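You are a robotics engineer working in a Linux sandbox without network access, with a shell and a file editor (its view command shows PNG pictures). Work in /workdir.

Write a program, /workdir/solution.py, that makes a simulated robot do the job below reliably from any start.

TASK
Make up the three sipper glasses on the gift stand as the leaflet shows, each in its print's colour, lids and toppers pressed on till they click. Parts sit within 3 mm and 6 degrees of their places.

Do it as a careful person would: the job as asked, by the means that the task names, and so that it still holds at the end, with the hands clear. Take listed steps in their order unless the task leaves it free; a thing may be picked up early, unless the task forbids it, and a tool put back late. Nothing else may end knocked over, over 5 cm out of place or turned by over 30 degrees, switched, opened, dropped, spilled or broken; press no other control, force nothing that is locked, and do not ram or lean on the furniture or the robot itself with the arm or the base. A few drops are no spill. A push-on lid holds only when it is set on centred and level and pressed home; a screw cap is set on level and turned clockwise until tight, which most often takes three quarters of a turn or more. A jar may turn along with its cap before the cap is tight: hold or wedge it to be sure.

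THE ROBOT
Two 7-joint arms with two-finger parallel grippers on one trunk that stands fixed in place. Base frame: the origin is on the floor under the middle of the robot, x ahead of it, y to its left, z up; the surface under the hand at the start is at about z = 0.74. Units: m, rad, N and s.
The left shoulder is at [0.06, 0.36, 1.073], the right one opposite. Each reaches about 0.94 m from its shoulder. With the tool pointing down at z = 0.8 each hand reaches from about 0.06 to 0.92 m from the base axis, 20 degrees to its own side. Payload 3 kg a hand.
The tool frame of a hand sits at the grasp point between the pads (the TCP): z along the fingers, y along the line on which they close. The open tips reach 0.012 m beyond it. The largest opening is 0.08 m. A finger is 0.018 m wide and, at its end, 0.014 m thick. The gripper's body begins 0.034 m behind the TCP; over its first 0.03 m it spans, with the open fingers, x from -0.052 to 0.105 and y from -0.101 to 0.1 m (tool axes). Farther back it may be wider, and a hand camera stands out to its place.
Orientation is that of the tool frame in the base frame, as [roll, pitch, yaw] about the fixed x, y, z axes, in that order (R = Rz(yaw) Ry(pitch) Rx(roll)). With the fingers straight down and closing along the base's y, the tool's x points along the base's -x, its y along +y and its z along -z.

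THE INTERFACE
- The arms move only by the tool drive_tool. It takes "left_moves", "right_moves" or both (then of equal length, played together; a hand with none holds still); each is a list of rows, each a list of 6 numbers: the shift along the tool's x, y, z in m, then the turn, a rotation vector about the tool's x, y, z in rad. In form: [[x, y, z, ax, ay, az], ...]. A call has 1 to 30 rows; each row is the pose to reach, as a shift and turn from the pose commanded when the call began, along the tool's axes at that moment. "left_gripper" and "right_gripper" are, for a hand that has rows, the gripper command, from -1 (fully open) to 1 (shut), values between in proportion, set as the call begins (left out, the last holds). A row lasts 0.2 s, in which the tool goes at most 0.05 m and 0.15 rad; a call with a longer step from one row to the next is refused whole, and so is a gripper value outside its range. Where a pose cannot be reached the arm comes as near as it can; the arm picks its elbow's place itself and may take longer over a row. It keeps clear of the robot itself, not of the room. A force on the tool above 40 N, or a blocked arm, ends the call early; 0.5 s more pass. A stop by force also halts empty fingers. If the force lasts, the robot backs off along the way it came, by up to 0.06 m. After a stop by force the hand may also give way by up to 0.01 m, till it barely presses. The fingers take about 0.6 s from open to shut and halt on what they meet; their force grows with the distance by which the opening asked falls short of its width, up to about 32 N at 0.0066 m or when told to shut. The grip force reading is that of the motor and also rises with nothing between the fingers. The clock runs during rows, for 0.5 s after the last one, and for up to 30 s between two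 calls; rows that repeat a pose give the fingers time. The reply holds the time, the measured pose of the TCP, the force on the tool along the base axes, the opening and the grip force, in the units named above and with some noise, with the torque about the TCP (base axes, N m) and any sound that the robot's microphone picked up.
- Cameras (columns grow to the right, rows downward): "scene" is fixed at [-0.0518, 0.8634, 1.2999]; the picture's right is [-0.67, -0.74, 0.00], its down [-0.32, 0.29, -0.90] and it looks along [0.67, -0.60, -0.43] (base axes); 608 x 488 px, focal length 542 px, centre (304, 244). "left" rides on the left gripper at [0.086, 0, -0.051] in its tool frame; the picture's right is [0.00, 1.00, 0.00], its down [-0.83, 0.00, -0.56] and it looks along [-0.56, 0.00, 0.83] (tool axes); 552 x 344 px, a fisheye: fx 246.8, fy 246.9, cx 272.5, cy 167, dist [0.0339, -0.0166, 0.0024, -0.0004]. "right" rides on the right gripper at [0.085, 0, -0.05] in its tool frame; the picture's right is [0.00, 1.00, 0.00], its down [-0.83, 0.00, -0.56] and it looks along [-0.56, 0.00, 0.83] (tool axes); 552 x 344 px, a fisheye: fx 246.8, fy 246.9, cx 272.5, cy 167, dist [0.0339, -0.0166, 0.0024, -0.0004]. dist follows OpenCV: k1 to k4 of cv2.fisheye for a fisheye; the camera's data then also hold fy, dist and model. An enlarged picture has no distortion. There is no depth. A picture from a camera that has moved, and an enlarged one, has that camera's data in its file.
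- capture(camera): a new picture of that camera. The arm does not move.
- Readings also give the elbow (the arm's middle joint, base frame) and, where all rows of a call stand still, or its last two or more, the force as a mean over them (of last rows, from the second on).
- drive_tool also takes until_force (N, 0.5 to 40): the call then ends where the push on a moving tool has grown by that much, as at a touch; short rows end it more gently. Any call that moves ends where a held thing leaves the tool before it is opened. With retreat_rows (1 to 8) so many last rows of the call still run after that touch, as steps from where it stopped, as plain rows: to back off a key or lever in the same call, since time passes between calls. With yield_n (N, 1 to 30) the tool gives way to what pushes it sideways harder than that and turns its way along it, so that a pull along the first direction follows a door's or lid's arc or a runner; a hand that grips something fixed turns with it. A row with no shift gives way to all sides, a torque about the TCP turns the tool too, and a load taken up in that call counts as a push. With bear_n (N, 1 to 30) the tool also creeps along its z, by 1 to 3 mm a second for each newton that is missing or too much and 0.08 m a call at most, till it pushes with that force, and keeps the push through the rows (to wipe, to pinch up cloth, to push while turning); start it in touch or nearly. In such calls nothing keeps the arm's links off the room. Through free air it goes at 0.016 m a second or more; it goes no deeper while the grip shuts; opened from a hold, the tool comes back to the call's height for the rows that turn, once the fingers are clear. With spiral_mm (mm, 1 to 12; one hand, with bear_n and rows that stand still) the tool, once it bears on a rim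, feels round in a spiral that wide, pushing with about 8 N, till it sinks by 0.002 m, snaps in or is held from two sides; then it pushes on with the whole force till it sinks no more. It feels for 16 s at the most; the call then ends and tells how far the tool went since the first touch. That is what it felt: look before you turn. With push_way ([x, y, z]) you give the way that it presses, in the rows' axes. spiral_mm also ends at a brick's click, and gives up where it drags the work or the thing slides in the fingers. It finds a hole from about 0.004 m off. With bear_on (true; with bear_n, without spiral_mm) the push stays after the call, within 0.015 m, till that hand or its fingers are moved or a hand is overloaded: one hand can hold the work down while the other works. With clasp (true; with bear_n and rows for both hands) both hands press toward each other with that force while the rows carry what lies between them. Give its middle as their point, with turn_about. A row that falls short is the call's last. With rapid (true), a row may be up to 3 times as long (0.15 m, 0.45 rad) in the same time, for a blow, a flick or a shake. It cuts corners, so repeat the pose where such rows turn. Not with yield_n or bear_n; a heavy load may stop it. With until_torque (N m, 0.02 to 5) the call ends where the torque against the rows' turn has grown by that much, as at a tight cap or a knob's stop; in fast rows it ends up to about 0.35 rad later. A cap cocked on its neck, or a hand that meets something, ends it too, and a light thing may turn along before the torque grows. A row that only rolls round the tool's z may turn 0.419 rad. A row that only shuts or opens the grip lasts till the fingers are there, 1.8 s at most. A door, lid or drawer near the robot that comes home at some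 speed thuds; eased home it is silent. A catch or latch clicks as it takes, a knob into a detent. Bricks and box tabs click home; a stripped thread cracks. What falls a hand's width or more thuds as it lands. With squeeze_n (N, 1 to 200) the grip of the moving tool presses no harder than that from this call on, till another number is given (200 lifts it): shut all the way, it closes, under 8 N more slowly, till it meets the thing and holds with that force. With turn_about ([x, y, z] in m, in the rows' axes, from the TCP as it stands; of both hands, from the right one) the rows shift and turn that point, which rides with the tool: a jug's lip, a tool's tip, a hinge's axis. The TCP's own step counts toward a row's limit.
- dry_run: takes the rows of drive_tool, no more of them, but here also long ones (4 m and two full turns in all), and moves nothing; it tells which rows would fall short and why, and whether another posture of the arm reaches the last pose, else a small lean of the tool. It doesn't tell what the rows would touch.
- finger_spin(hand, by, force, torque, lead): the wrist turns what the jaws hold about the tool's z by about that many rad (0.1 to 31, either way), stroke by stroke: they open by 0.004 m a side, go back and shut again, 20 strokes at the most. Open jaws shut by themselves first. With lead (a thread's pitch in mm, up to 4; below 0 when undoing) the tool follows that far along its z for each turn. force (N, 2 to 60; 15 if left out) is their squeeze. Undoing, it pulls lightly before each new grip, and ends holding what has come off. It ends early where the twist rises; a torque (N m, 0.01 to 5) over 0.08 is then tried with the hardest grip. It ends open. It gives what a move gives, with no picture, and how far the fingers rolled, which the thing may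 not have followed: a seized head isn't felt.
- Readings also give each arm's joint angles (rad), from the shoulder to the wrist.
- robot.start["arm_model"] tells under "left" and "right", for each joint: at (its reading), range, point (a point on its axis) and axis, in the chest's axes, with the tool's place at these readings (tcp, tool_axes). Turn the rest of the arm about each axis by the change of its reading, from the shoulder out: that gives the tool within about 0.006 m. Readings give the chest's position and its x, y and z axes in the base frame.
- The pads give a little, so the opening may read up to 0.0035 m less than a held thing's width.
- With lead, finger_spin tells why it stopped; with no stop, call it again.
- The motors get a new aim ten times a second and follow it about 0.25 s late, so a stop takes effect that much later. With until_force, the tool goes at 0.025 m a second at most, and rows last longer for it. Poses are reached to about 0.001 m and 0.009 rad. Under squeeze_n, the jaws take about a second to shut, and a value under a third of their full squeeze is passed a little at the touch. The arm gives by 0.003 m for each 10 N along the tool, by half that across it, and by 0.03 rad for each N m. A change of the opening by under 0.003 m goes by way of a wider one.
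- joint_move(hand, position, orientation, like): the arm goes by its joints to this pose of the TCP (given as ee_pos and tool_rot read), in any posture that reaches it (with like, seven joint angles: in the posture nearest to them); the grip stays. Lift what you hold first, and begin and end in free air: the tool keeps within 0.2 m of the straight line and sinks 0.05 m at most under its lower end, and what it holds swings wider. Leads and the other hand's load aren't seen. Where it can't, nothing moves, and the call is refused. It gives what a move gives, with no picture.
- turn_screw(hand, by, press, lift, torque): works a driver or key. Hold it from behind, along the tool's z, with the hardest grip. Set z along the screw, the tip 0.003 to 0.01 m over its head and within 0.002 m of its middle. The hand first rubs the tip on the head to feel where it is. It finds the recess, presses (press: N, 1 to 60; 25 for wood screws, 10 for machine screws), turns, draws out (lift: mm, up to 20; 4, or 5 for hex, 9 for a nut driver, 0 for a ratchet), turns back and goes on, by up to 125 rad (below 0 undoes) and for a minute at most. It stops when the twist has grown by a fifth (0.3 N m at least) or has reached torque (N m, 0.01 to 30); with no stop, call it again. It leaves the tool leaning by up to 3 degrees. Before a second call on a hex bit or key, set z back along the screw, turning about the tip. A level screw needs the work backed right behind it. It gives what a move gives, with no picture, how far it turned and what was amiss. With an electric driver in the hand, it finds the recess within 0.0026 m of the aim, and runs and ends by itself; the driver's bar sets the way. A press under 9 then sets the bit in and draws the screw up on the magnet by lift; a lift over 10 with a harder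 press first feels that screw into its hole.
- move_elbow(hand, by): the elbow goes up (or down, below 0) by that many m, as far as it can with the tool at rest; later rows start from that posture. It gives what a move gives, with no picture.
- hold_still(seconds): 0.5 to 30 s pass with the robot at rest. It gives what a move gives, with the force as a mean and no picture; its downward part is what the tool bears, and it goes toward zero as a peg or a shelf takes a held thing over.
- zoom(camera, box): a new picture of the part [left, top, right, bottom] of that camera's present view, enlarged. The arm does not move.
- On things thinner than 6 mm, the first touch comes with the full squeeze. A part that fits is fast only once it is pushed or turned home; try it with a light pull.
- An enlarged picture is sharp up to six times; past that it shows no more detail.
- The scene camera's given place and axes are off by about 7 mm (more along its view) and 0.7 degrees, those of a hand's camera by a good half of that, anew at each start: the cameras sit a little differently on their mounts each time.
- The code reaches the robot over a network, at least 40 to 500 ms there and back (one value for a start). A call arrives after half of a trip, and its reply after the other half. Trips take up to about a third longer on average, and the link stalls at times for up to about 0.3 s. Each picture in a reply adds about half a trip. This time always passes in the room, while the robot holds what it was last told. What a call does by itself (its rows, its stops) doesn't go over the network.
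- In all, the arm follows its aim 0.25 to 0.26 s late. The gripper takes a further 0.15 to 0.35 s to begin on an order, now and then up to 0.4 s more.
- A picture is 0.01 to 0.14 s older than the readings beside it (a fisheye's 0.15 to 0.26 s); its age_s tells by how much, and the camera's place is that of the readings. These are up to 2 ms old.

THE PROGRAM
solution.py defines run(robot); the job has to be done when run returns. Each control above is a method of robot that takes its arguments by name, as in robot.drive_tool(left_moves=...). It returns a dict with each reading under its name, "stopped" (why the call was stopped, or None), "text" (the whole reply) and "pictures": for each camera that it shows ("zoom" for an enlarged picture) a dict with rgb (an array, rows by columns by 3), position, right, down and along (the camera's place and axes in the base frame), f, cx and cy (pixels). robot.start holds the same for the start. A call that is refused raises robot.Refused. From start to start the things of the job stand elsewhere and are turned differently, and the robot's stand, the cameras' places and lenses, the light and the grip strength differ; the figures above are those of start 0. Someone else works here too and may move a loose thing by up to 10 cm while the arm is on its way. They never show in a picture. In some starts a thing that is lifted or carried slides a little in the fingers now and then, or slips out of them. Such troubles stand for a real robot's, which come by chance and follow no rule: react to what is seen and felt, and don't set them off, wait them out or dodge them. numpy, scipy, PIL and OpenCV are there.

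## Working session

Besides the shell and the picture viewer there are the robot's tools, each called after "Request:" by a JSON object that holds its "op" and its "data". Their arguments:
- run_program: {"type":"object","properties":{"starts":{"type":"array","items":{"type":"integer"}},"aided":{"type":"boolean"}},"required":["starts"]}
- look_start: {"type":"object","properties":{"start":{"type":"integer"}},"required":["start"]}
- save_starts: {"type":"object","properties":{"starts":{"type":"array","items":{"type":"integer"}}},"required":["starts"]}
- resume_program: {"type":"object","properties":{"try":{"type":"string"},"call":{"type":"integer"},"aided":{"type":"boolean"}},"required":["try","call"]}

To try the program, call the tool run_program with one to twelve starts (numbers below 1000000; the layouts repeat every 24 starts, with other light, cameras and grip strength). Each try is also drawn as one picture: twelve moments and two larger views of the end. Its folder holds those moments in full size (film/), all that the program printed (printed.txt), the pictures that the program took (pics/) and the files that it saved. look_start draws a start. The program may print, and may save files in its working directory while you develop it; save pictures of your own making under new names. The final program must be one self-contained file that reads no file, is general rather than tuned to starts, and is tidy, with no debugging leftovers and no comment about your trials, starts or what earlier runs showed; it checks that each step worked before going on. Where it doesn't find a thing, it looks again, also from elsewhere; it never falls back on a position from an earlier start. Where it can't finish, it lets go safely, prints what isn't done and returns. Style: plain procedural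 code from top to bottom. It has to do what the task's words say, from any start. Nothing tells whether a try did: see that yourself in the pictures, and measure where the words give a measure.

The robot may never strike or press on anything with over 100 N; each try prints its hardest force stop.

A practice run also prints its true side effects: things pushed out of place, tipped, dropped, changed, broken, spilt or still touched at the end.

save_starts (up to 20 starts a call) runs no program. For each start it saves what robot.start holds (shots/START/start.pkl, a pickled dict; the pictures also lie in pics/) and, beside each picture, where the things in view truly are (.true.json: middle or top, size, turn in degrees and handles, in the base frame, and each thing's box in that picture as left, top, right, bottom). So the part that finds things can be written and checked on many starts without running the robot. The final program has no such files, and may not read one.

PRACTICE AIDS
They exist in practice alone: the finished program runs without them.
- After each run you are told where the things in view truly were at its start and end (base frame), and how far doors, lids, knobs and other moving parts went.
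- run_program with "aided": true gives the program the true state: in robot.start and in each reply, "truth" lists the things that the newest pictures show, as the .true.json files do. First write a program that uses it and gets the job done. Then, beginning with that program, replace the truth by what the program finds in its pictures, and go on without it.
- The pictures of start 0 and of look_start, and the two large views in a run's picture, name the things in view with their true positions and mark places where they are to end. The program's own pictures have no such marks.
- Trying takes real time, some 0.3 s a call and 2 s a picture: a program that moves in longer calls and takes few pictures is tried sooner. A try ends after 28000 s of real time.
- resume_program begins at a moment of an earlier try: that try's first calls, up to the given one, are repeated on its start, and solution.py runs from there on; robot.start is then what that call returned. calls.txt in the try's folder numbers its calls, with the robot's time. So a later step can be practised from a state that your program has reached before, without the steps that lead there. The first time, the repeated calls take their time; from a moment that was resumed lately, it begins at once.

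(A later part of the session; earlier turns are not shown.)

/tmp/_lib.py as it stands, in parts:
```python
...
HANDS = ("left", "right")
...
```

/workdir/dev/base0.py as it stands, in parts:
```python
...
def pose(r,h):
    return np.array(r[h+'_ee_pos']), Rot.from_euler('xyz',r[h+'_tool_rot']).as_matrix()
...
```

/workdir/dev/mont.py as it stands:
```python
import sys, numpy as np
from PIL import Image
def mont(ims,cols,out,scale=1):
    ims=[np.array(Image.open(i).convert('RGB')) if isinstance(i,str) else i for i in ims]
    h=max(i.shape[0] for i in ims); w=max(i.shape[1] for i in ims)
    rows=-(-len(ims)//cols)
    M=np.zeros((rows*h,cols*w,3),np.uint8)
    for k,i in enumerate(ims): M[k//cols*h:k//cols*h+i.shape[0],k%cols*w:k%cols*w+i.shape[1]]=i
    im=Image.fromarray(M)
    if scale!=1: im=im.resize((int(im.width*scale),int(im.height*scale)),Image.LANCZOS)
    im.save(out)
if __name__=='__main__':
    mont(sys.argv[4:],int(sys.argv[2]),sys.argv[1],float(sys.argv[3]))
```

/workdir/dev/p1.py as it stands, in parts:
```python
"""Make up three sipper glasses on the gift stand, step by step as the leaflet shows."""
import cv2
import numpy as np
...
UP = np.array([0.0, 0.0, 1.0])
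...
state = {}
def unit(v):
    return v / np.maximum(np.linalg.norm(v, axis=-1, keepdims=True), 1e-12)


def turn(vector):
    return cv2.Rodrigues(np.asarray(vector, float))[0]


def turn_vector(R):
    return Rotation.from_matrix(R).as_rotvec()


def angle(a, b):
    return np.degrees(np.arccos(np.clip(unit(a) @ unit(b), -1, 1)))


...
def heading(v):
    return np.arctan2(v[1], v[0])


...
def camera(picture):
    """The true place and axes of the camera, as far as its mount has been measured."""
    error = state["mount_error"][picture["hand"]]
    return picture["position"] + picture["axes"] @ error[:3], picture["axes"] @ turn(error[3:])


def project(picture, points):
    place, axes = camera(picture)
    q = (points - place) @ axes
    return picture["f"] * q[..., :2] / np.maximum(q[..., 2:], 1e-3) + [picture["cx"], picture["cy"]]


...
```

View /tmp/m.png

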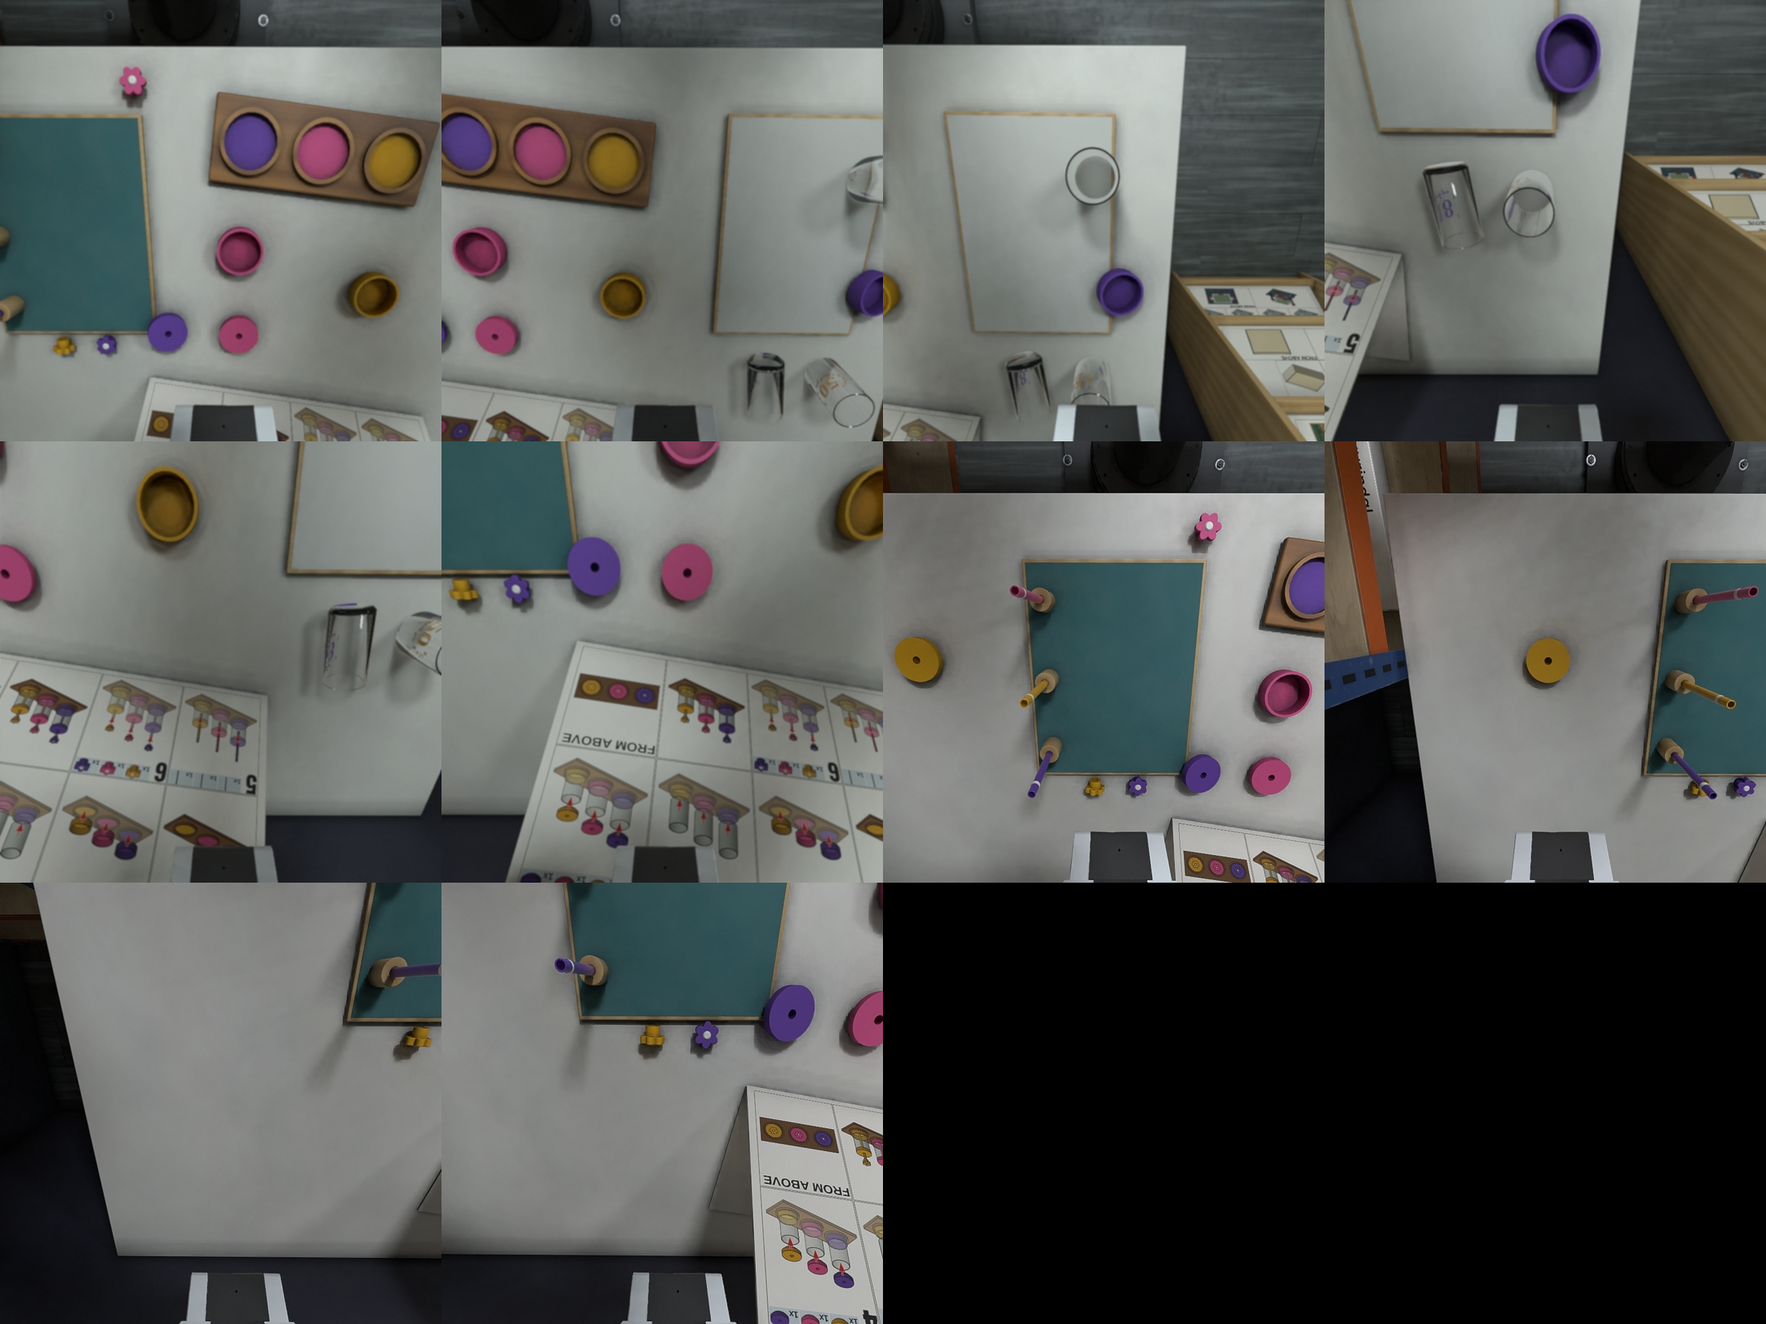

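View /tmp/m2.png

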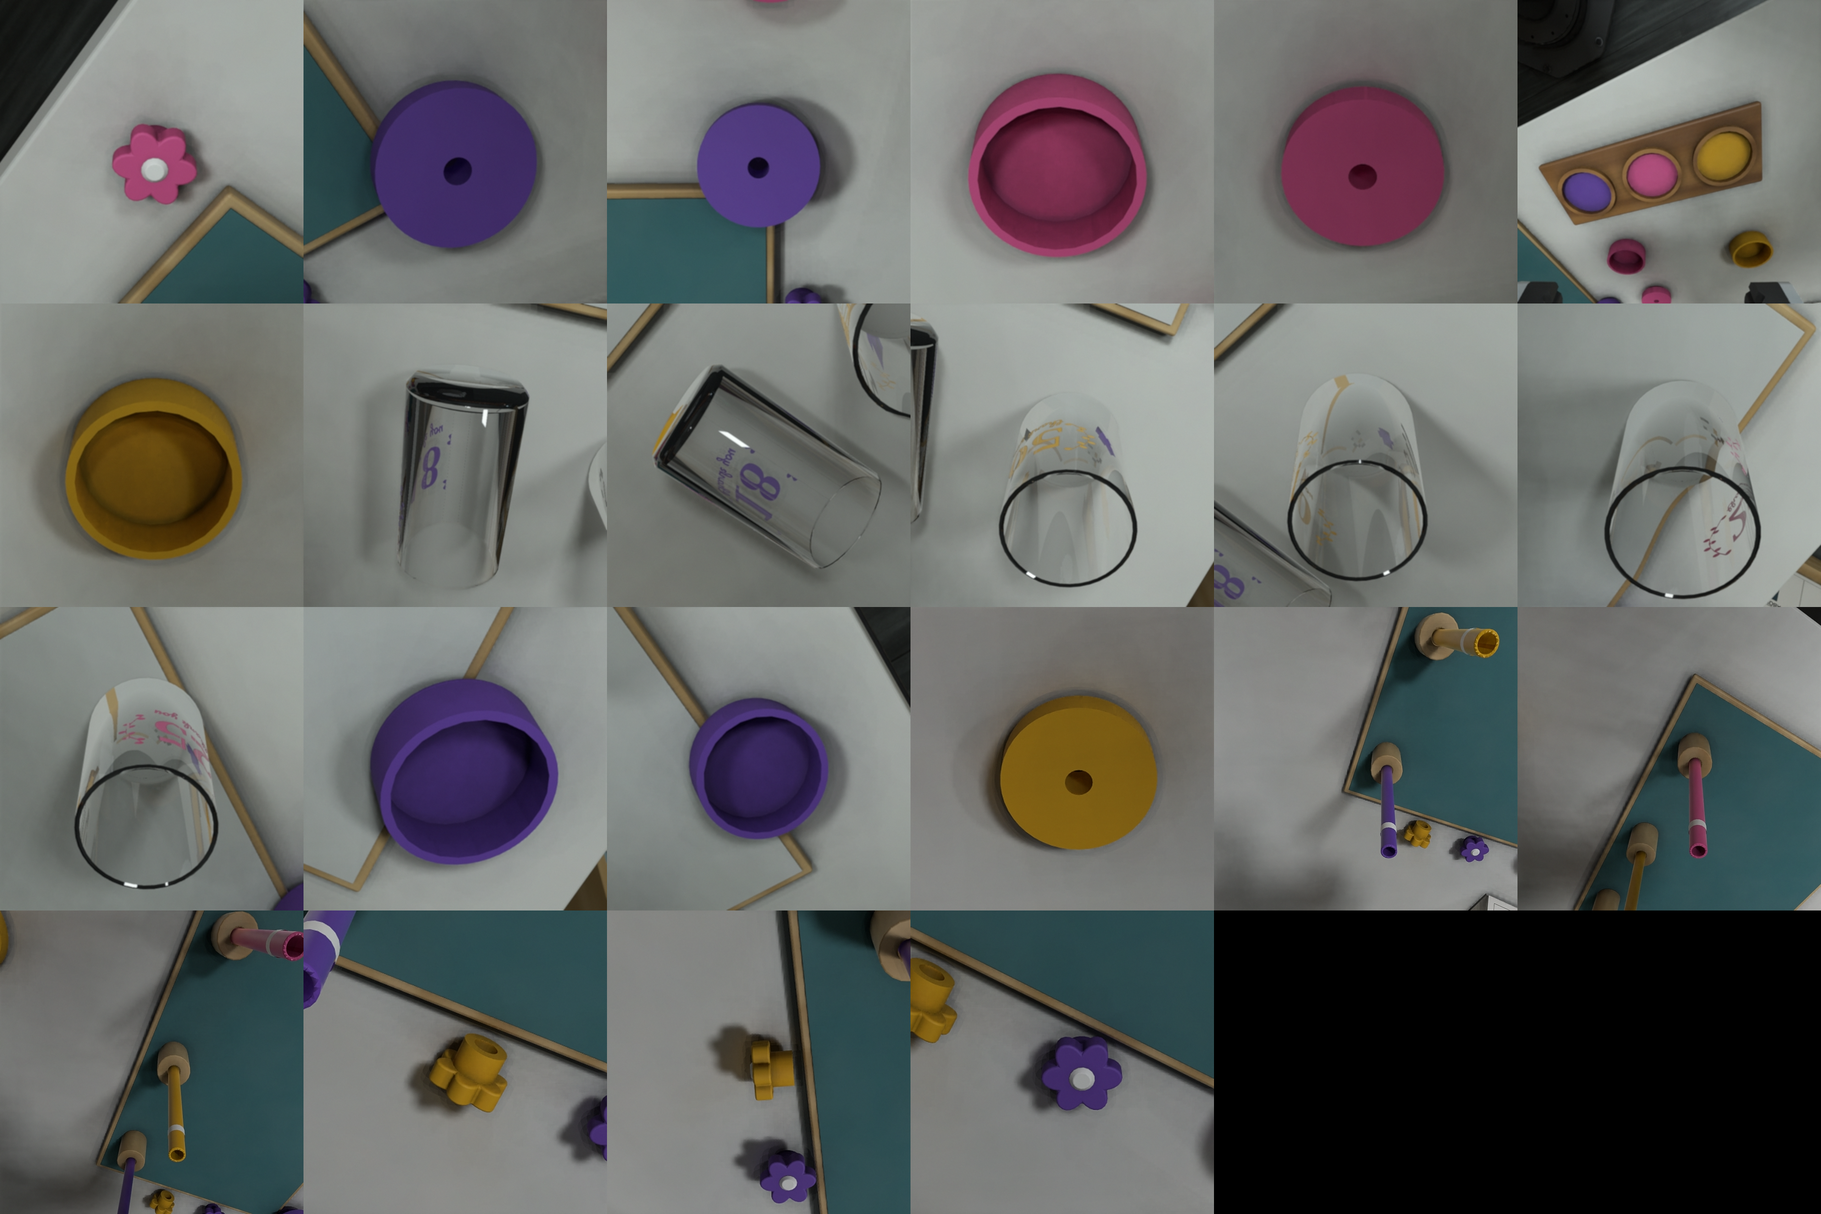

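```bash
cd /workdir; cat > dev/p2.py <<'E'
# ------------------------------------------------------------------ the parts

TABLE = 0.74
MAT = 0.749
COLOURS = ("purple", "pink", "yellow")
HUES = {"purple": (240, 300), "pink": (305, 355), "yellow": (33, 56),
        "wood": (15, 50), "teal": (150, 215)}


def tubes(*rows):
    """A shape made of upright tubes (x, y, inner radius, outer radius, bottom, top), given in mm."""
    return np.array(rows, float) / 1000


PETALS = [(9.0 * np.cos(a), 9.0 * np.sin(a), 0, 4.5, -0.5, 7.5) for a in np.arange(6) * np.pi / 3]
SHAPES = {
    "pocket": tubes((0, 0, 30, 35, -4, 3.5), (0, 0, 0, 30, -4, -3.5)),
    "boot": tubes((0, 0, 25.7, 28.5, -11, 11), (0, 0, 0, 25.7, -11, -8)),
    "glass": tubes((0, 0, 23.4, 25, -43, 43)),
    "lid": tubes((0, 0, 4.7, 26.5, -2, 9), (0, 0, 4.7, 22, -9, -2)),
    "straw": tubes((0, 0, 3, 4, -66, 66)),
    "topper": tubes((0, 0, 4.5, 8, -9, -0.5), (0, 0, 0, 9, -0.5, 7.5), (0, 0, 0, 4.2, 7.5, 8.2), *PETALS),
    "holder": tubes((0, 0, 5, 12, -15, 15)),
}


def thing(kind, colour, p, R=np.eye(3)):
    return dict(kind=kind, colour=colour, p=np.array(p, float), R=R)


def half_height(kind):
    return SHAPES[kind][:, 5].max() / 2 - SHAPES[kind][:, 4].min() / 2


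def radius(kind):
    shape = SHAPES[kind]
    return (np.hypot(shape[:, 0], shape[:, 1]) + shape[:, 3]).max()


def tilt(part):
    return angle(part["R"][:, 2], UP)


def circle(n):
    a = np.arange(n) * 2 * np.pi / n
    return np.c_[np.cos(a), np.sin(a), np.zeros(n)]


def inside(kind, points):
    shape = SHAPES[kind]
    r, z = np.linalg.norm(points[:, None, :2] - shape[:, :2], axis=-1), points[:, 2:]
    return ((r >= shape[:, 2]) & (r <= shape[:, 3]) & (z >= shape[:, 4]) & (z <= shape[:, 5])).any(-1)


@functools.lru_cache(None)
def rims(kind, spacing=0.0012):
    """Points on the round edges of a shape, and the edges' directions there."""
    points, outward = [], []
    for x, y, inner, outer, bottom, top in SHAPES[kind]:
        for r in (inner, outer)[int(inner == 0):]:
            ring = circle(int(2 * np.pi * r / spacing) + 6)
            points += [[x, y, z] + r * ring for z in (bottom, top)]
            outward += [ring, ring]
    points, outward = np.vstack(points), np.vstack(outward)
    solid = sum(inside(kind, points + a * outward + b * UP) for a in (-5e-5, 5e-5) for b in (-5e-5, 5e-5))
    return points[solid % 2 == 1], np.cross(UP, outward[solid % 2 == 1])


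def hand_boxes(gap):
    """The hand as boxes in the tool frame, each with its range in x, y and z."""
    g = gap * 500
    finger = [(-9, 9, g, g + 14.5, -6, 12), (-10, 10, g + 8, g + 22, -16, -6), (-11, 11, g + 12, g + 27, -34, -16)]
    other = [(a, b, -d, -c, e, f) for a, b, c, d, e, f in finger]
    body = [(-21, 21, -102, 102, -60, -34), (-29, 29, -102, 102, -150, -60), (-53, -29, -30, 30, -84, -46),
            (72, 106, -14, 14, -88, -53), (29, 80, -8, 8, -100, -70), (-45, 45, -45, 45, -260, -100)]
    return np.reshape(finger + other + body, (-1, 3, 2)) / 1000


# ------------------------------------------------------------------ fitting a shape to pictures

def develop(picture):
    """Add to a picture its colour masks and the strength of its edges by direction."""
    rgb = picture["rgb"].astype(np.float32) / 255
    soft = cv2.GaussianBlur(rgb, (0, 0), 0.9)
    hue, saturation, value = cv2.split(cv2.cvtColor(soft / state["white"][picture["hand"]], cv2.COLOR_RGB2HSV))
    masks = {name: (hue > low) & (hue < high) & (saturation > 0.3) & (value > 0.05)
             for name, (low, high) in HUES.items()}
    masks["yellow"] &= saturation > 0.74
    masks["wood"] &= ~masks["yellow"]
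    light = cv2.GaussianBlur(rgb.max(2), (0, 0), 6) + 0.06
    dx, dy = (cv2.Sobel(soft, cv2.CV_32F, i, 1 - i) / (8 * light[..., None]) for i in (1, 0))
    tensor = np.dstack([(dx * dx).sum(2), (dx * dy).sum(2), (dy * dy).sum(2)])
    grain = np.sqrt(np.median(tensor[..., 0] + tensor[..., 2]))
    picture.update(masks=masks, hue=hue, saturation=saturation, value=value, maps={},
                   edges=(tensor / (0.008 + 2 * grain) ** 2).astype(np.float32))
    return picture


def sample(image, pixels):
    flat = pixels.reshape(-1, 2).astype(np.float32)
    padded = np.zeros((len(flat) // 512 * 512 + 512, 2), np.float32)
    padded[:len(flat)] = flat
    values = cv2.remap(np.asarray(image, np.float32), padded.reshape(-1, 512, 2), None, cv2.INTER_LINEAR)
    return values.reshape(len(padded), -1)[:len(flat)].reshape(pixels.shape[:-1] + image.shape[2:])


def edge_strength(edges, nx, ny):
    """How strong the edges are that run across this normal."""
    across = edges[..., 0] * nx * nx + 2 * edges[..., 1] * nx * ny + edges[..., 2] * ny * ny
    along = edges[..., 0] + edges[..., 2] - across
    return np.sqrt(np.maximum(across - 2 * along, 0))


def trust(strength):
    return 1 - 1.5 / (strength * np.sqrt(strength) + 1.5)


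def in_frame(picture, pixels, margin=3):
    size = picture["rgb"].shape[1::-1]
    return ((pixels > margin) & (pixels < np.subtract(size, margin))).all(-1)


def pixel_size(picture, p):
    place, axes = camera(picture)
    return max((p - place) @ axes[:, 2], 0.02) / picture["f"]


def behind_hand(picture, points):
    """Which points the hand's own fingers and body hide from its camera."""
    p, R = picture["pose"]
    eye = (camera(picture)[0] - p) @ R
    way = ((points - p) @ R - eye)[:, None, :] + 1e-9
    boxes = hand_boxes(picture["gap"] + 0.0005)[:7]
    near, far = (boxes[..., 0] - 0.0007 - eye) / way, (boxes[..., 1] + 0.0007 - eye) / way
    enter, leave = np.minimum(near, far).max(-1), np.maximum(near, far).min(-1)
    return ((enter < leave) & (enter < 1) & (leave > 0)).any(-1)


def behind(picture, part, points, skin=0.00012):
    """Which points the part, less a skin, hides from the camera."""
    shape = SHAPES[part["kind"]]
    way = ((camera(picture)[0] - points) @ part["R"])[:, None, :] + 1e-9
    points = (points - part["p"]) @ part["R"]
    start, flat = points[:, None, :2] - shape[:, :2], way[..., :2]
    t0, t1 = ((z - points[:, 2:]) / way[..., 2] for z in (shape[:, 4] + skin, shape[:, 5] - skin))
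    first, last = np.maximum(np.minimum(t0, t1), 0), np.minimum(np.maximum(t0, t1), 1)
    nearest = np.clip(-(start * flat).sum(-1) / (flat * flat).sum(-1), first, np.maximum(first, last))
    a, b, c = (np.linalg.norm(start + t[..., None] * flat, axis=-1) for t in (first, nearest, last))
    return ((first < last) & (b < shape[:, 3] - skin) & (np.maximum(a, c) > shape[:, 2] + skin)).any(-1)


def outline(picture, part, others=()):
    """The part's edges that the picture can show: points, pixels and normals in the picture."""
    p, R = part["p"], part["R"]
    eye = (camera(picture)[0] - p) @ R
    points, tangents = ([column] for column in rims(part["kind"]))
    for x, y, _, r, bottom, top in SHAPES[part["kind"]]:
        toward, heights = eye[:2] - [x, y], np.arange(bottom + 0.0006, top, 0.0012)
        for sign in (1, -1) if np.hypot(*toward) > r else ():
            a = heading(toward) + sign * np.arccos(r / np.hypot(*toward))
            points.append([x + r * np.cos(a), y + r * np.sin(a), 0] + heights[:, None] * UP)
            tangents.append(np.tile(UP, (len(heights), 1)))
    points, tangents = p + np.vstack(points) @ R.T, np.vstack(tangents) @ R.T
    shown = in_frame(picture, project(picture, points))
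    shown[shown] = ~behind(picture, part, points[shown])
    shown[shown] = ~behind_hand(picture, points[shown])
    for other in others:
        shown[shown] = ~behind(picture, other, points[shown], -0.0005)
    pixels = project(picture, points[shown])
    along = unit(project(picture, points[shown] + 1e-4 * tangents[shown]) - pixels)
    return points[shown], pixels, along @ [[0, 1], [-1, 0]]


def edge_maps(picture, cell):
    """The picture's edges in eight directions, blurred, in cells of so many pixels."""
    if cell not in picture["maps"]:
        edges = cv2.blur(picture["edges"], (cell, cell))[::cell, ::cell] * np.float32(cell)
        picture["maps"][cell] = np.array([
            cv2.GaussianBlur(trust(edge_strength(edges, float(np.cos(a)), float(np.sin(a)))), (0, 0), 1)
            for a in np.arange(8) * np.pi / 8])
    return picture["maps"][cell]


def slide(pictures, part, shifts, others=()):
    """The part, moved by that one of the shifts which lays most of its outline on edges."""
    total, count = np.zeros(len(shifts)), 10
    for picture in pictures:
        points, _, normals = (column[::2] for column in outline(picture, part, others))
        cell = int(np.clip(0.0009 / pixel_size(picture, part["p"]), 1, 8))
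        maps = edge_maps(picture, cell)
        place, axes = camera(picture)
        q = np.float32((points - place) @ axes).T[:, None] + np.float32(shifts @ axes).T[..., None]
        u, v = (np.clip(q[i] / q[2] * (picture["f"] / cell) + picture[middle] / cell + 0.5, 0, maps.shape[2 - i] - 1)
                .astype(np.int32) for i, middle in enumerate(("cx", "cy")))
        direction = np.round(heading(normals.T) * 8 / np.pi).astype(np.int32) % 8
        total += maps.take((direction * maps.shape[1] + v) * maps.shape[2] + u).sum(1)
        count += len(points)
    return dict(part, p=part["p"] + shifts[total.argmax()], score=total.max() / count)


def grid(reach, step=0.002):
    steps = step * np.arange(-round(reach / step), round(reach / step) + 1)
    return np.array([(x, y, 0) for x in steps for y in steps if np.hypot(x, y) <= reach + step / 2])


def edge_offsets(picture, part, others, window):
    """For each outline point the distance (m) to the edge nearby, its weight and its change with the pose."""
    points, pixels, normals = outline(picture, part, others)
    size = pixel_size(picture, part["p"])
    width = max(window / size, 1.2)
    steps = np.linspace(-2 * width, 2 * width, 2 * int(np.clip(3 * width, 5, 30)) + 1)
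    edges = sample(picture["edges"], pixels[:, None] + steps[:, None] * normals[:, None])
    strength = edge_strength(edges, normals[:, :1], normals[:, 1:])
    peak = (strength[:, 1:-1] >= strength[:, :-2]) & (strength[:, 1:-1] > strength[:, 2:])
    merit = peak * trust(strength[:, 1:-1]) * np.exp(-0.5 * (steps[1:-1] / width) ** 2)
    rows, best = np.arange(len(points)), merit.argmax(1)
    a, b, c = (strength[rows, best + i] for i in range(3))
    offset = steps[best + 1] + (steps[1] - steps[0]) * np.clip((a - c) / (2 * (a - 2 * b + c) - 1e-9), -0.5, 0.5)
    slope = np.stack([((project(picture, points + 1e-4 * e) - pixels) * normals).sum(1) for e in np.eye(3)], 1)
    slope *= size / 1e-4
    return offset * size, merit[rows, best], np.c_[slope, np.cross(points - part["p"], slope)]


def fit(pictures, part, doubt, others=(), frame=np.eye(3), windows=(1.5, 1.2, 1, 0.7, 0.5, 0.35, 0.3, 0.3)):
    """Pull a part onto the pictures' edges; its score is the share of its outline that lies on them.

    doubt: how far the given pose may be off along (mm) and about (degrees) the frame's axes.
    """
    both = np.kron(np.eye(2), frame)
    prior = both @ np.diag(np.r_[np.divide(doubt[:3], 1000), np.radians(doubt[3:])] ** -2.0) @ both.T
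    start = part
    for window in np.divide(windows, 1000):
        found = [edge_offsets(picture, part, others, window) for picture in pictures]
        offset, weight, slope = (np.concatenate(column) for column in zip(*found))
        if len(offset) < 20:
            return dict(start, score=0.0)
        score = weight.mean()
        weight = weight / (0.0003 + window / 2) ** 2
        away = np.r_[part["p"] - start["p"], turn_vector(part["R"] @ start["R"].T)]
        step = np.linalg.solve(slope.T @ (slope * weight[:, None]) + prior,
                               slope.T @ (weight * offset) - prior @ away)
        part = dict(part, p=part["p"] + step[:3], R=turn(step[3:]) @ part["R"], score=score)
    return part


def best_match(pictures, guesses, shifts, doubt, others=(), frame=np.eye(3), tries=3):
    slid = sorted((slide(pictures, guess, shifts, others) for guess in guesses), key=by_score)
    return min((fit(pictures, guess, doubt, others, frame) for guess in slid[:tries]), key=by_score)


def by_score(part):
    return -part["score"]
E
sed -i 's/^import cv2$/import functools\n\nimport cv2/' dev/p1.py
cat > dev/dv.py <<'E'
import sys,pickle,glob,time,importlib,os
import numpy as np,cv2
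sys.path.insert(0,'/workdir/dev')
from mont import mont
np.set_printoptions(precision=4,suppress=True,linewidth=160)
def lib(*parts):
    g={}
    src='\n\n'.join(open(f'/workdir/dev/{p}.py').read().strip('\n')+'\n' for p in parts)
    fn=f'/tmp/_lib{os.getpid()%2}.py'
    open(fn,'w').write(src)
    exec(compile(src,fn,'exec'),g); return g
def load(g,s,run='011'):
    d=pickle.load(open(f'/workdir/runs/{run}_start{s}/data.pkl','rb'))
    for p in d['log']: p['rgb']=cv2.imdecode(p['png'],1)
    class R: start=pickle.load(open(f'/workdir/shots/{s}/start.pkl','rb'))
    g['begin'](R)
    return d
KIND={'glass boot':'boot','sipper lid':'lid','straw topper':'topper','straw':'straw','sipper glass':'glass','gift stand':'stand'}
def kind(t):
    for k,v in KIND.items():
        if t['name'].endswith(k): return v
def colour(t):
    c=t['name'].split()[0]
    return c if c in('purple','pink','yellow') else None
def draw(g,pic,items,gain=1.3,others=(),size=6):
    im=np.clip(pic['rgb']*gain,0,255).astype(np.uint8).copy()
    for part in items:
        for u in g['outline'](pic,part,others)[1]: cv2.circle(im,(int(u[0]*8),int(u[1]*8)),size,(0,255,0),-1,cv2.LINE_AA,3)
    return im
def label(im,s,y=20):
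    cv2.putText(im,s,(5,y),0,0.7,(255,0,0),2); return im
STARTS=[0,1,2,5,7,8,9,10]
E
cat > /tmp/a.py <<'E'
from dv import *
g=lib('p1','p2'); globals().update(g)
d=load(g,0)
ims=[]
for p in d['log']:
    if p['tag']!='close': continue
    t=p['thing']; k=kind(t)
    if k=='stand' or t['tilt']>3: continue
    develop(p); t0=time.time()
    gs=[thing(k,colour(t),t['centre'],turn(UP*np.radians(a))) for a in (range(0,60,10) if k=='topper' else [0])]
    r=best_match([p],gs,grid(.016,.0015),[5,5,5,.1,.1,10])
    print(t['name'],(r['p']-t['centre'])*1000,round(r['score'],2),round(time.time()-t0,2), t['yaw']%60, np.degrees(heading(r['R'][:,0]))%60)
    ims.append(label(draw(g,p,[r]),'%.2f'%r['score']))
mont(ims,4,'/tmp/m.png',0.8)
E
./py /tmp/a.py
```

```text
purple straw topper [ 8.2656 -4.8703 -4.8301] 0.7 0.07 54.0 53.74188940438551
purple sipper lid [ 7.1085 -6.3837 -5.8133] 0.93 0.02 17.0 59.983939737725414
pink sipper lid [ 8.1687 -4.0248 -5.6688] 0.92 0.02 13.0 59.94867264357889
sipper glass [10.6671 -0.7606 -6.5844] 0.82 0.02 27.0 59.77084256889358
sipper glass [ 4.2415 -9.4742 -6.7092] 0.81 0.03 27.0 59.99658443512436
sipper glass [ 9.6304  3.2377 -6.2142] 0.81 0.03 52.0 59.84622995133313
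sipper glass [ 7.3364 -7.3651 -6.6278] 0.81 0.02 52.0 59.62142913471063
purple glass boot [ 9.2009  4.311  -5.5545] 0.76 0.03 31.0 59.924695379164575
pink glass boot [ 9.5304  2.9385 -5.2507] 0.75 0.03 48.0 59.941549199166936
sipper glass [ 9.7004  5.0816 -6.5525] 0.79 0.03 29.0 59.36955405324389
sipper glass [ 9.1269 -5.998  -6.7886] 0.8 0.03 29.0 0.1789299254125633
yellow sipper lid [  6.2547  -0.7507 -10.5888] 0.88 0.02 51.0 59.90278375268259
yellow straw topper [ 5.4128 -0.3791 -7.637 ] 0.69 0.09 51.0 51.901901826890295
pink straw [ 3.9119 -0.4158 13.9464] 0.56 0.02 3.0 1.1584454209149353
yellow straw [ 3.4652 -0.4845 -6.2612] 0.67 0.02 3.0 0.00894245415913729
purple straw [12.0858  1.7292  5.1479] 0.56 0.02 3.0 59.637688884530775
```

View /tmp/m.png

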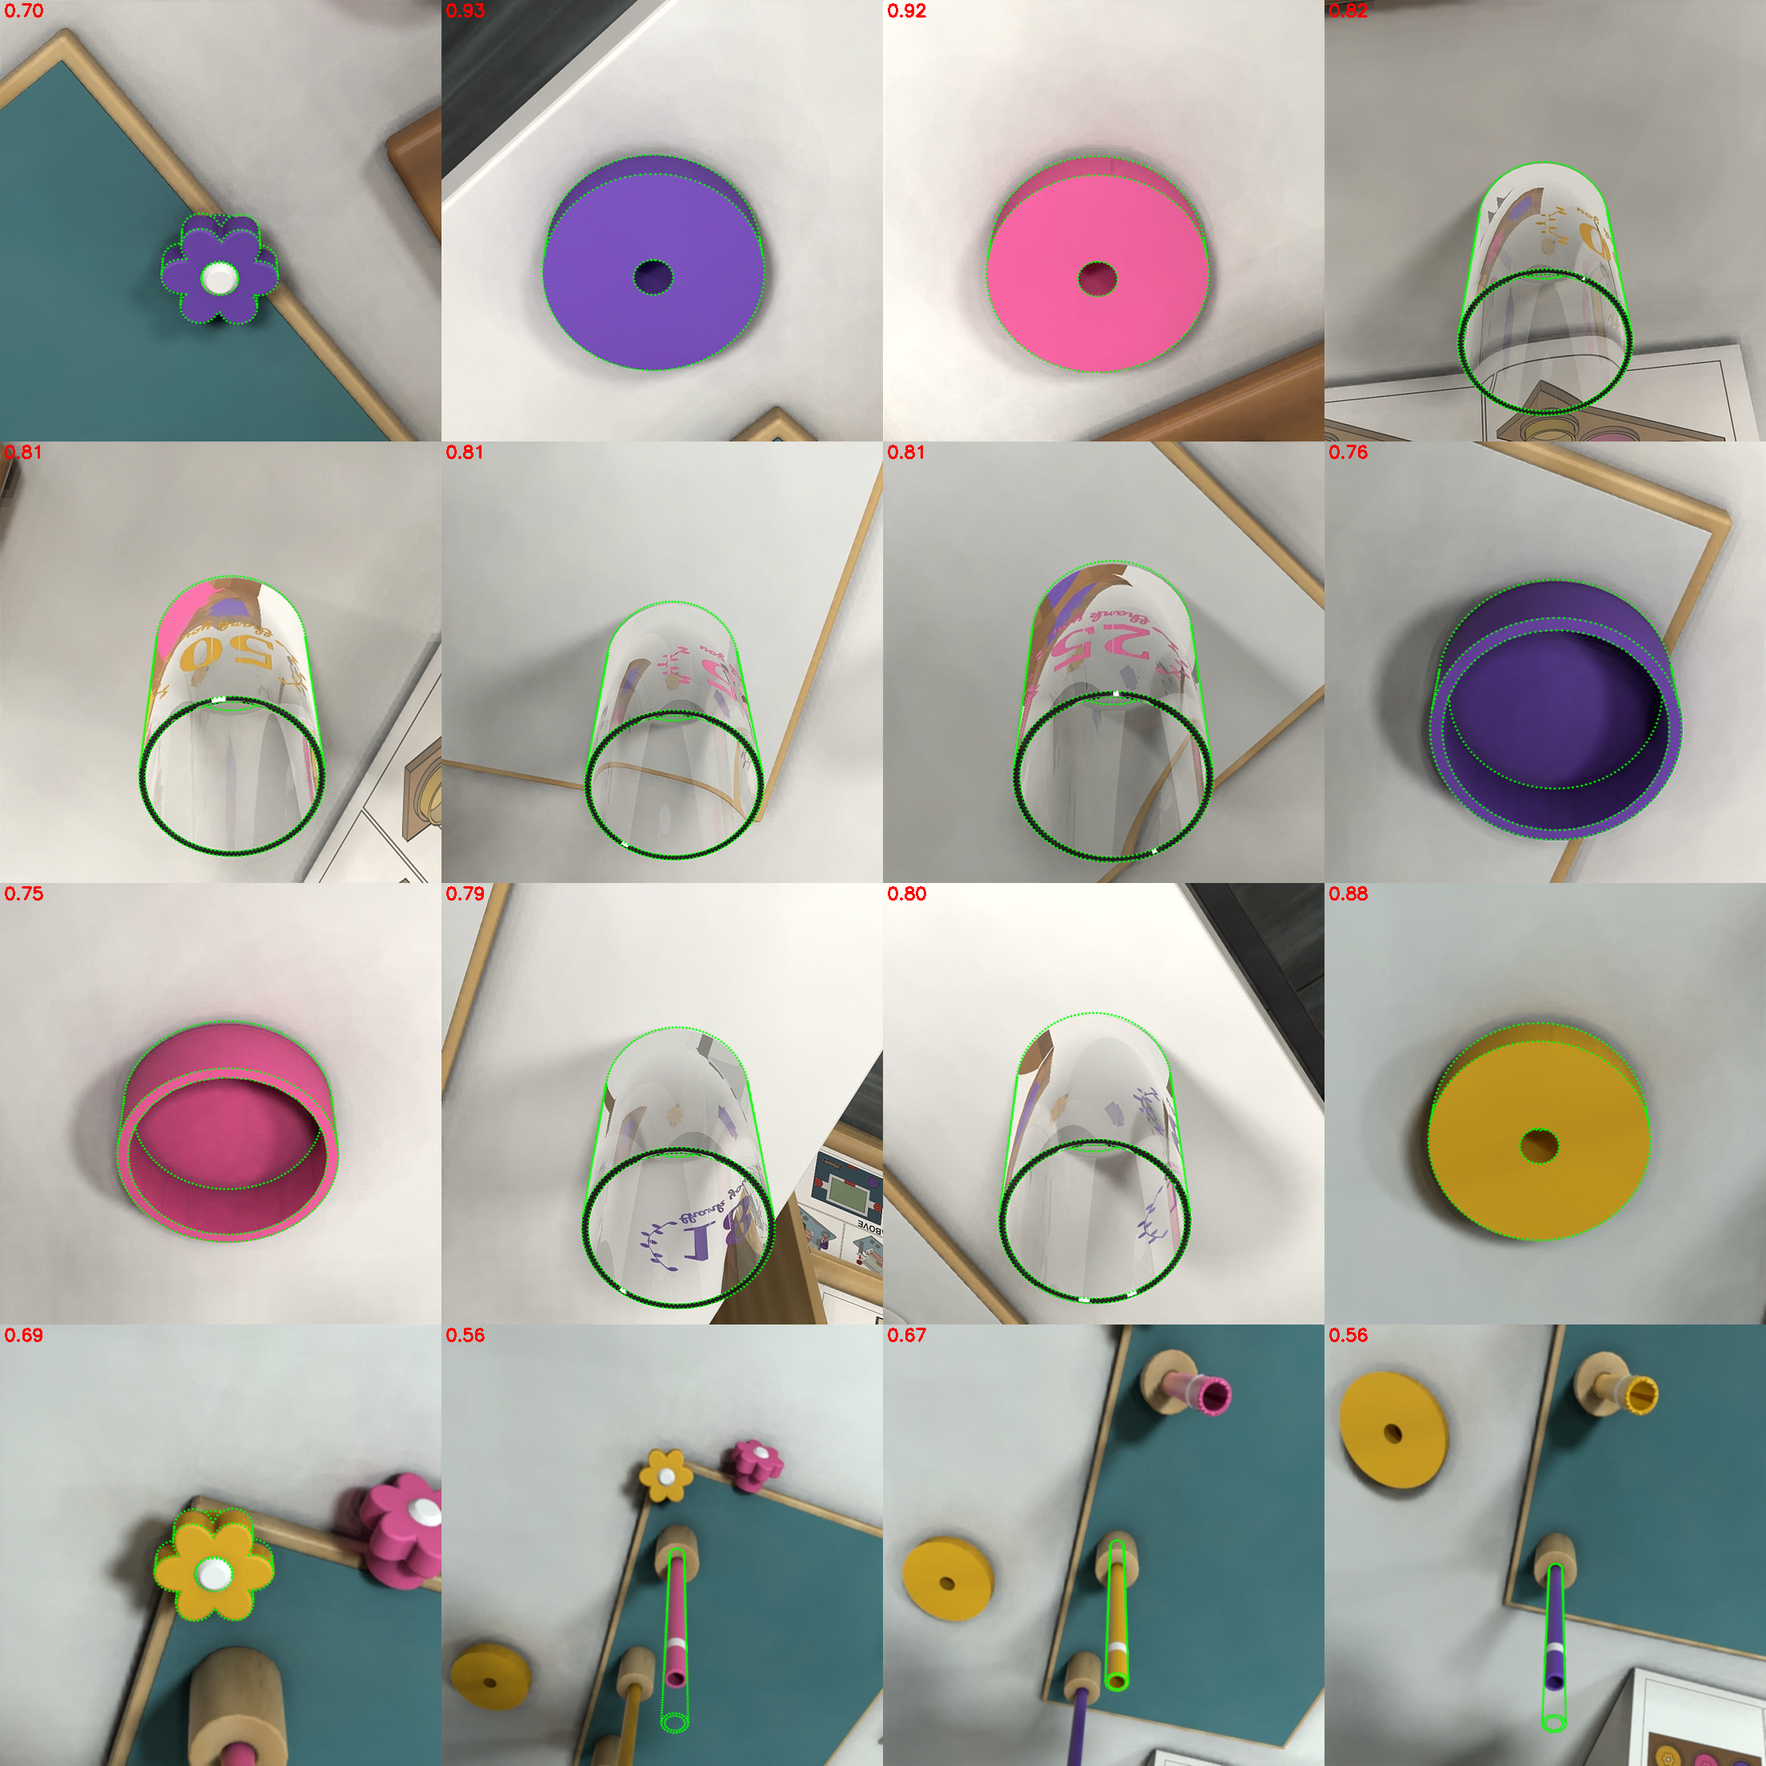

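```bash
cd /workdir; python3 - <<'E'
s=open('dev/p2.py').read()
s=s.replace("ring = circle(int(2 * np.pi * r / spacing) + 6)","ring = circle(int(4000 * r) + 24)").replace("def rims(kind, spacing=0.0012):","def rims(kind):")
s=s.replace("toward, heights = eye[:2] - [x, y], np.arange(bottom + 0.0006, top, 0.0012)","toward = eye[:2] - [x, y]\n        heights = np.linspace(bottom, top, int(60 * np.sqrt(top - bottom) + 100 * (top - bottom)) + 2)[1:-1]")
open('dev/p2.py','w').write(s)
E
cat > dev/refcal.py <<'E'
from dv import *
g=lib('p1','p2'); globals().update(g)
def sightings(d,hand,kinds=('lid','boot','glass')):
    T=[t for t in d['truth'] if kind(t) in kinds and t['tilt']==0]
    S=[]
    for p in d['log']:
        if p['hand']!=hand: continue
        if 'edges' not in p: develop(p)
        for i,t in enumerate(T):
            part=thing(kind(t),colour(t),t['centre'])
            px=project(p,part['p']+0.035*circle(8))
            if not in_frame(p,px).all() or behind_hand(p,part['p']+0.03*circle(8)).any(): continue
            r=best_match([p],[part],grid(.016,.0015),[5,5,5,.1,.1,.1])
            r=fit([p],r,[20,20,20,.3,.3,.1])
            if r['score']>.55:
                pl,ax=camera(p); S.append((p,i,(r['p']-pl)@ax,r['score']))
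    return T,S
def solve(T,S,hand,sig=0.0003):
    P0=np.array([t['centre'] for t in T])
    def res(x,full=False):
        state['mount_error'][hand]=x[:6]; P=P0+x[6:].reshape(-1,3); out=[]
        for p,i,q,sc in S:
            pl,ax=camera(p); dd=(P[i]-pl)@ax-q; w=unit(q); al=dd@w
            lat=dd-al*w
            out.append(np.r_[lat[:2],al] if full else np.r_[lat[:2]/(0.0001+0.15*q[2]/p['f']),al/(0.002+10*q[2]/p['f'])])
        if full: return np.array(out)
        return np.r_[np.concatenate(out),x[:3]/.006,x[3:6]/.01,x[6:]/sig]
    r=least_squares(res,np.zeros(6+3*len(T)),loss='soft_l1',x_scale=1e-3)
    return r.x,res(r.x,True)
if __name__=='__main__':
  REF={}
  for s in STARTS:
    d=load(g,s)
    for hand in HANDS:
        for it in range(2):
            T,S=sightings(d,hand); x,r=solve(T,S,hand)
        REF[s,hand]=x[:6]
        K=np.array([kind(T[i]) for _,i,_,_ in S]); C=np.array([p['tag']!='survey' for p,_,_,_ in S])
        print(s,hand,len(S),(x[:3]*1000).round(1),np.degrees(x[3:6]).round(2),'lat',(np.median(abs(r[C,:2]))*1000).round(2),(np.median(abs(r[~C,:2]))*1000).round(2),'along',{k:(np.median(r[(K==k)&C,2]/[S[j][2][2] for j in np.where((K==k)&C)[0]])*100).round(2) for k in set(K[C])},'dP',(abs(x[6:]).max()*1000).round(2))
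  pickle.dump(REF,open('dev/ref.pkl','wb'))
E
time ./py dev/refcal.py
```

```text
0 left 33 [-0.8 -5.4 -9.9] [-0.02  0.09  0.17] lat 0.06 0.12 along {np.str_('glass'): np.float64(-0.9), np.str_('lid'): np.float64(-0.17), np.str_('boot'): np.float64(-0.16)} dP 0.87
0 right 13 [  2.3  -0.2 -11.8] [-0.09  0.09  0.41] lat 0.09 0.15 along {np.str_('lid'): np.float64(-0.16)} dP 1.13
1 left 31 [-1.3 -4.3 -9.3] [-0.2   0.35 -0.04] lat 0.1 0.11 along {np.str_('glass'): np.float64(-0.75), np.str_('lid'): np.float64(0.09), np.str_('boot'): np.float64(0.08)} dP 0.74
1 right 21 [-2.   3.2 -2.7] [ 0.07 -0.36  0.15] lat 0.05 0.14 along {np.str_('lid'): np.float64(-0.09)} dP 0.7
2 left 30 [ 1.5 -1.1  1.5] [-0.54 -0.03  0.03] lat 0.06 0.17 along {np.str_('glass'): np.float64(-0.62), np.str_('lid'): np.float64(-0.12), np.str_('boot'): np.float64(-0.02)} dP 0.85
2 right 7 [ 2.8 -5.6  3.3] [-0.15  0.28  0.62] lat 0.08 0.12 along {np.str_('lid'): np.float64(-0.37)} dP 1.65
5 left 25 [-0.9 -1.8  7.4] [-0.1   0.1  -0.01] lat 0.11 0.11 along {np.str_('glass'): np.float64(-0.63), np.str_('lid'): np.float64(0.05), np.str_('boot'): np.float64(-0.08)} dP 0.79
5 right 8 [-4.2  3.1 -1.1] [ 0.3  -0.18 -0.48] lat 0.09 0.03 along {np.str_('lid'): np.float64(0.01)} dP 0.22
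7 left 29 [-1.9 -2.  -4.1] [0.09 0.13 0.37] lat 0.07 0.13 along {np.str_('glass'): np.float64(-0.87), np.str_('lid'): np.float64(-0.02), np.str_('boot'): np.float64(-0.04)} dP 0.63
7 right 9 [ 1.1  0.2 -0.1] [0.3  0.05 0.23] lat 0.15 0.19 along {np.str_('lid'): np.float64(-0.01)} dP 0.7
8 left 27 [ 1.6 -1.7  3.8] [-0.02  0.25  0.3 ] lat 0.09 0.14 along {np.str_('glass'): np.float64(-0.72), np.str_('boot'): np.float64(0.06)} dP 0.74
8 right 20 [-1.3  0.8 -5.2] [ 0.25 -0.2  -0.44] lat 0.15 0.14 along {np.str_('lid'): np.float64(-0.02)} dP 1.81
9 left 26 [ 4.4 -0.1 -5.1] [-0.23  0.1   0.02] lat 0.07 0.13 along {np.str_('glass'): np.float64(-0.85), np.str_('lid'): np.float64(-0.2), np.str_('boot'): np.float64(-0.26)} dP 0.96
9 right 14 [ 1.8  2.  -0.9] [-0.11  0.64  0.34] lat 0.11 0.24 along {np.str_('lid'): np.float64(-0.01)} dP 1.2
10 left 39 [-5.4 -0.8  0.2] [-0.09 -0.11 -0.3 ] lat 0.11 0.11 along {np.str_('glass'): np.float64(-0.8), np.str_('lid'): np.float64(-0.12), np.str_('boot'): np.float64(0.03)} dP 0.92
10 right 14 [ 1.  -1.4 -2.1] [0.41 0.49 0.18] lat 0.11 0.17 along {np.str_('lid'): np.float64(-0.12)} dP 1.4
real	0m41.288s
user	0m40.761s
sys	0m0.748s
```

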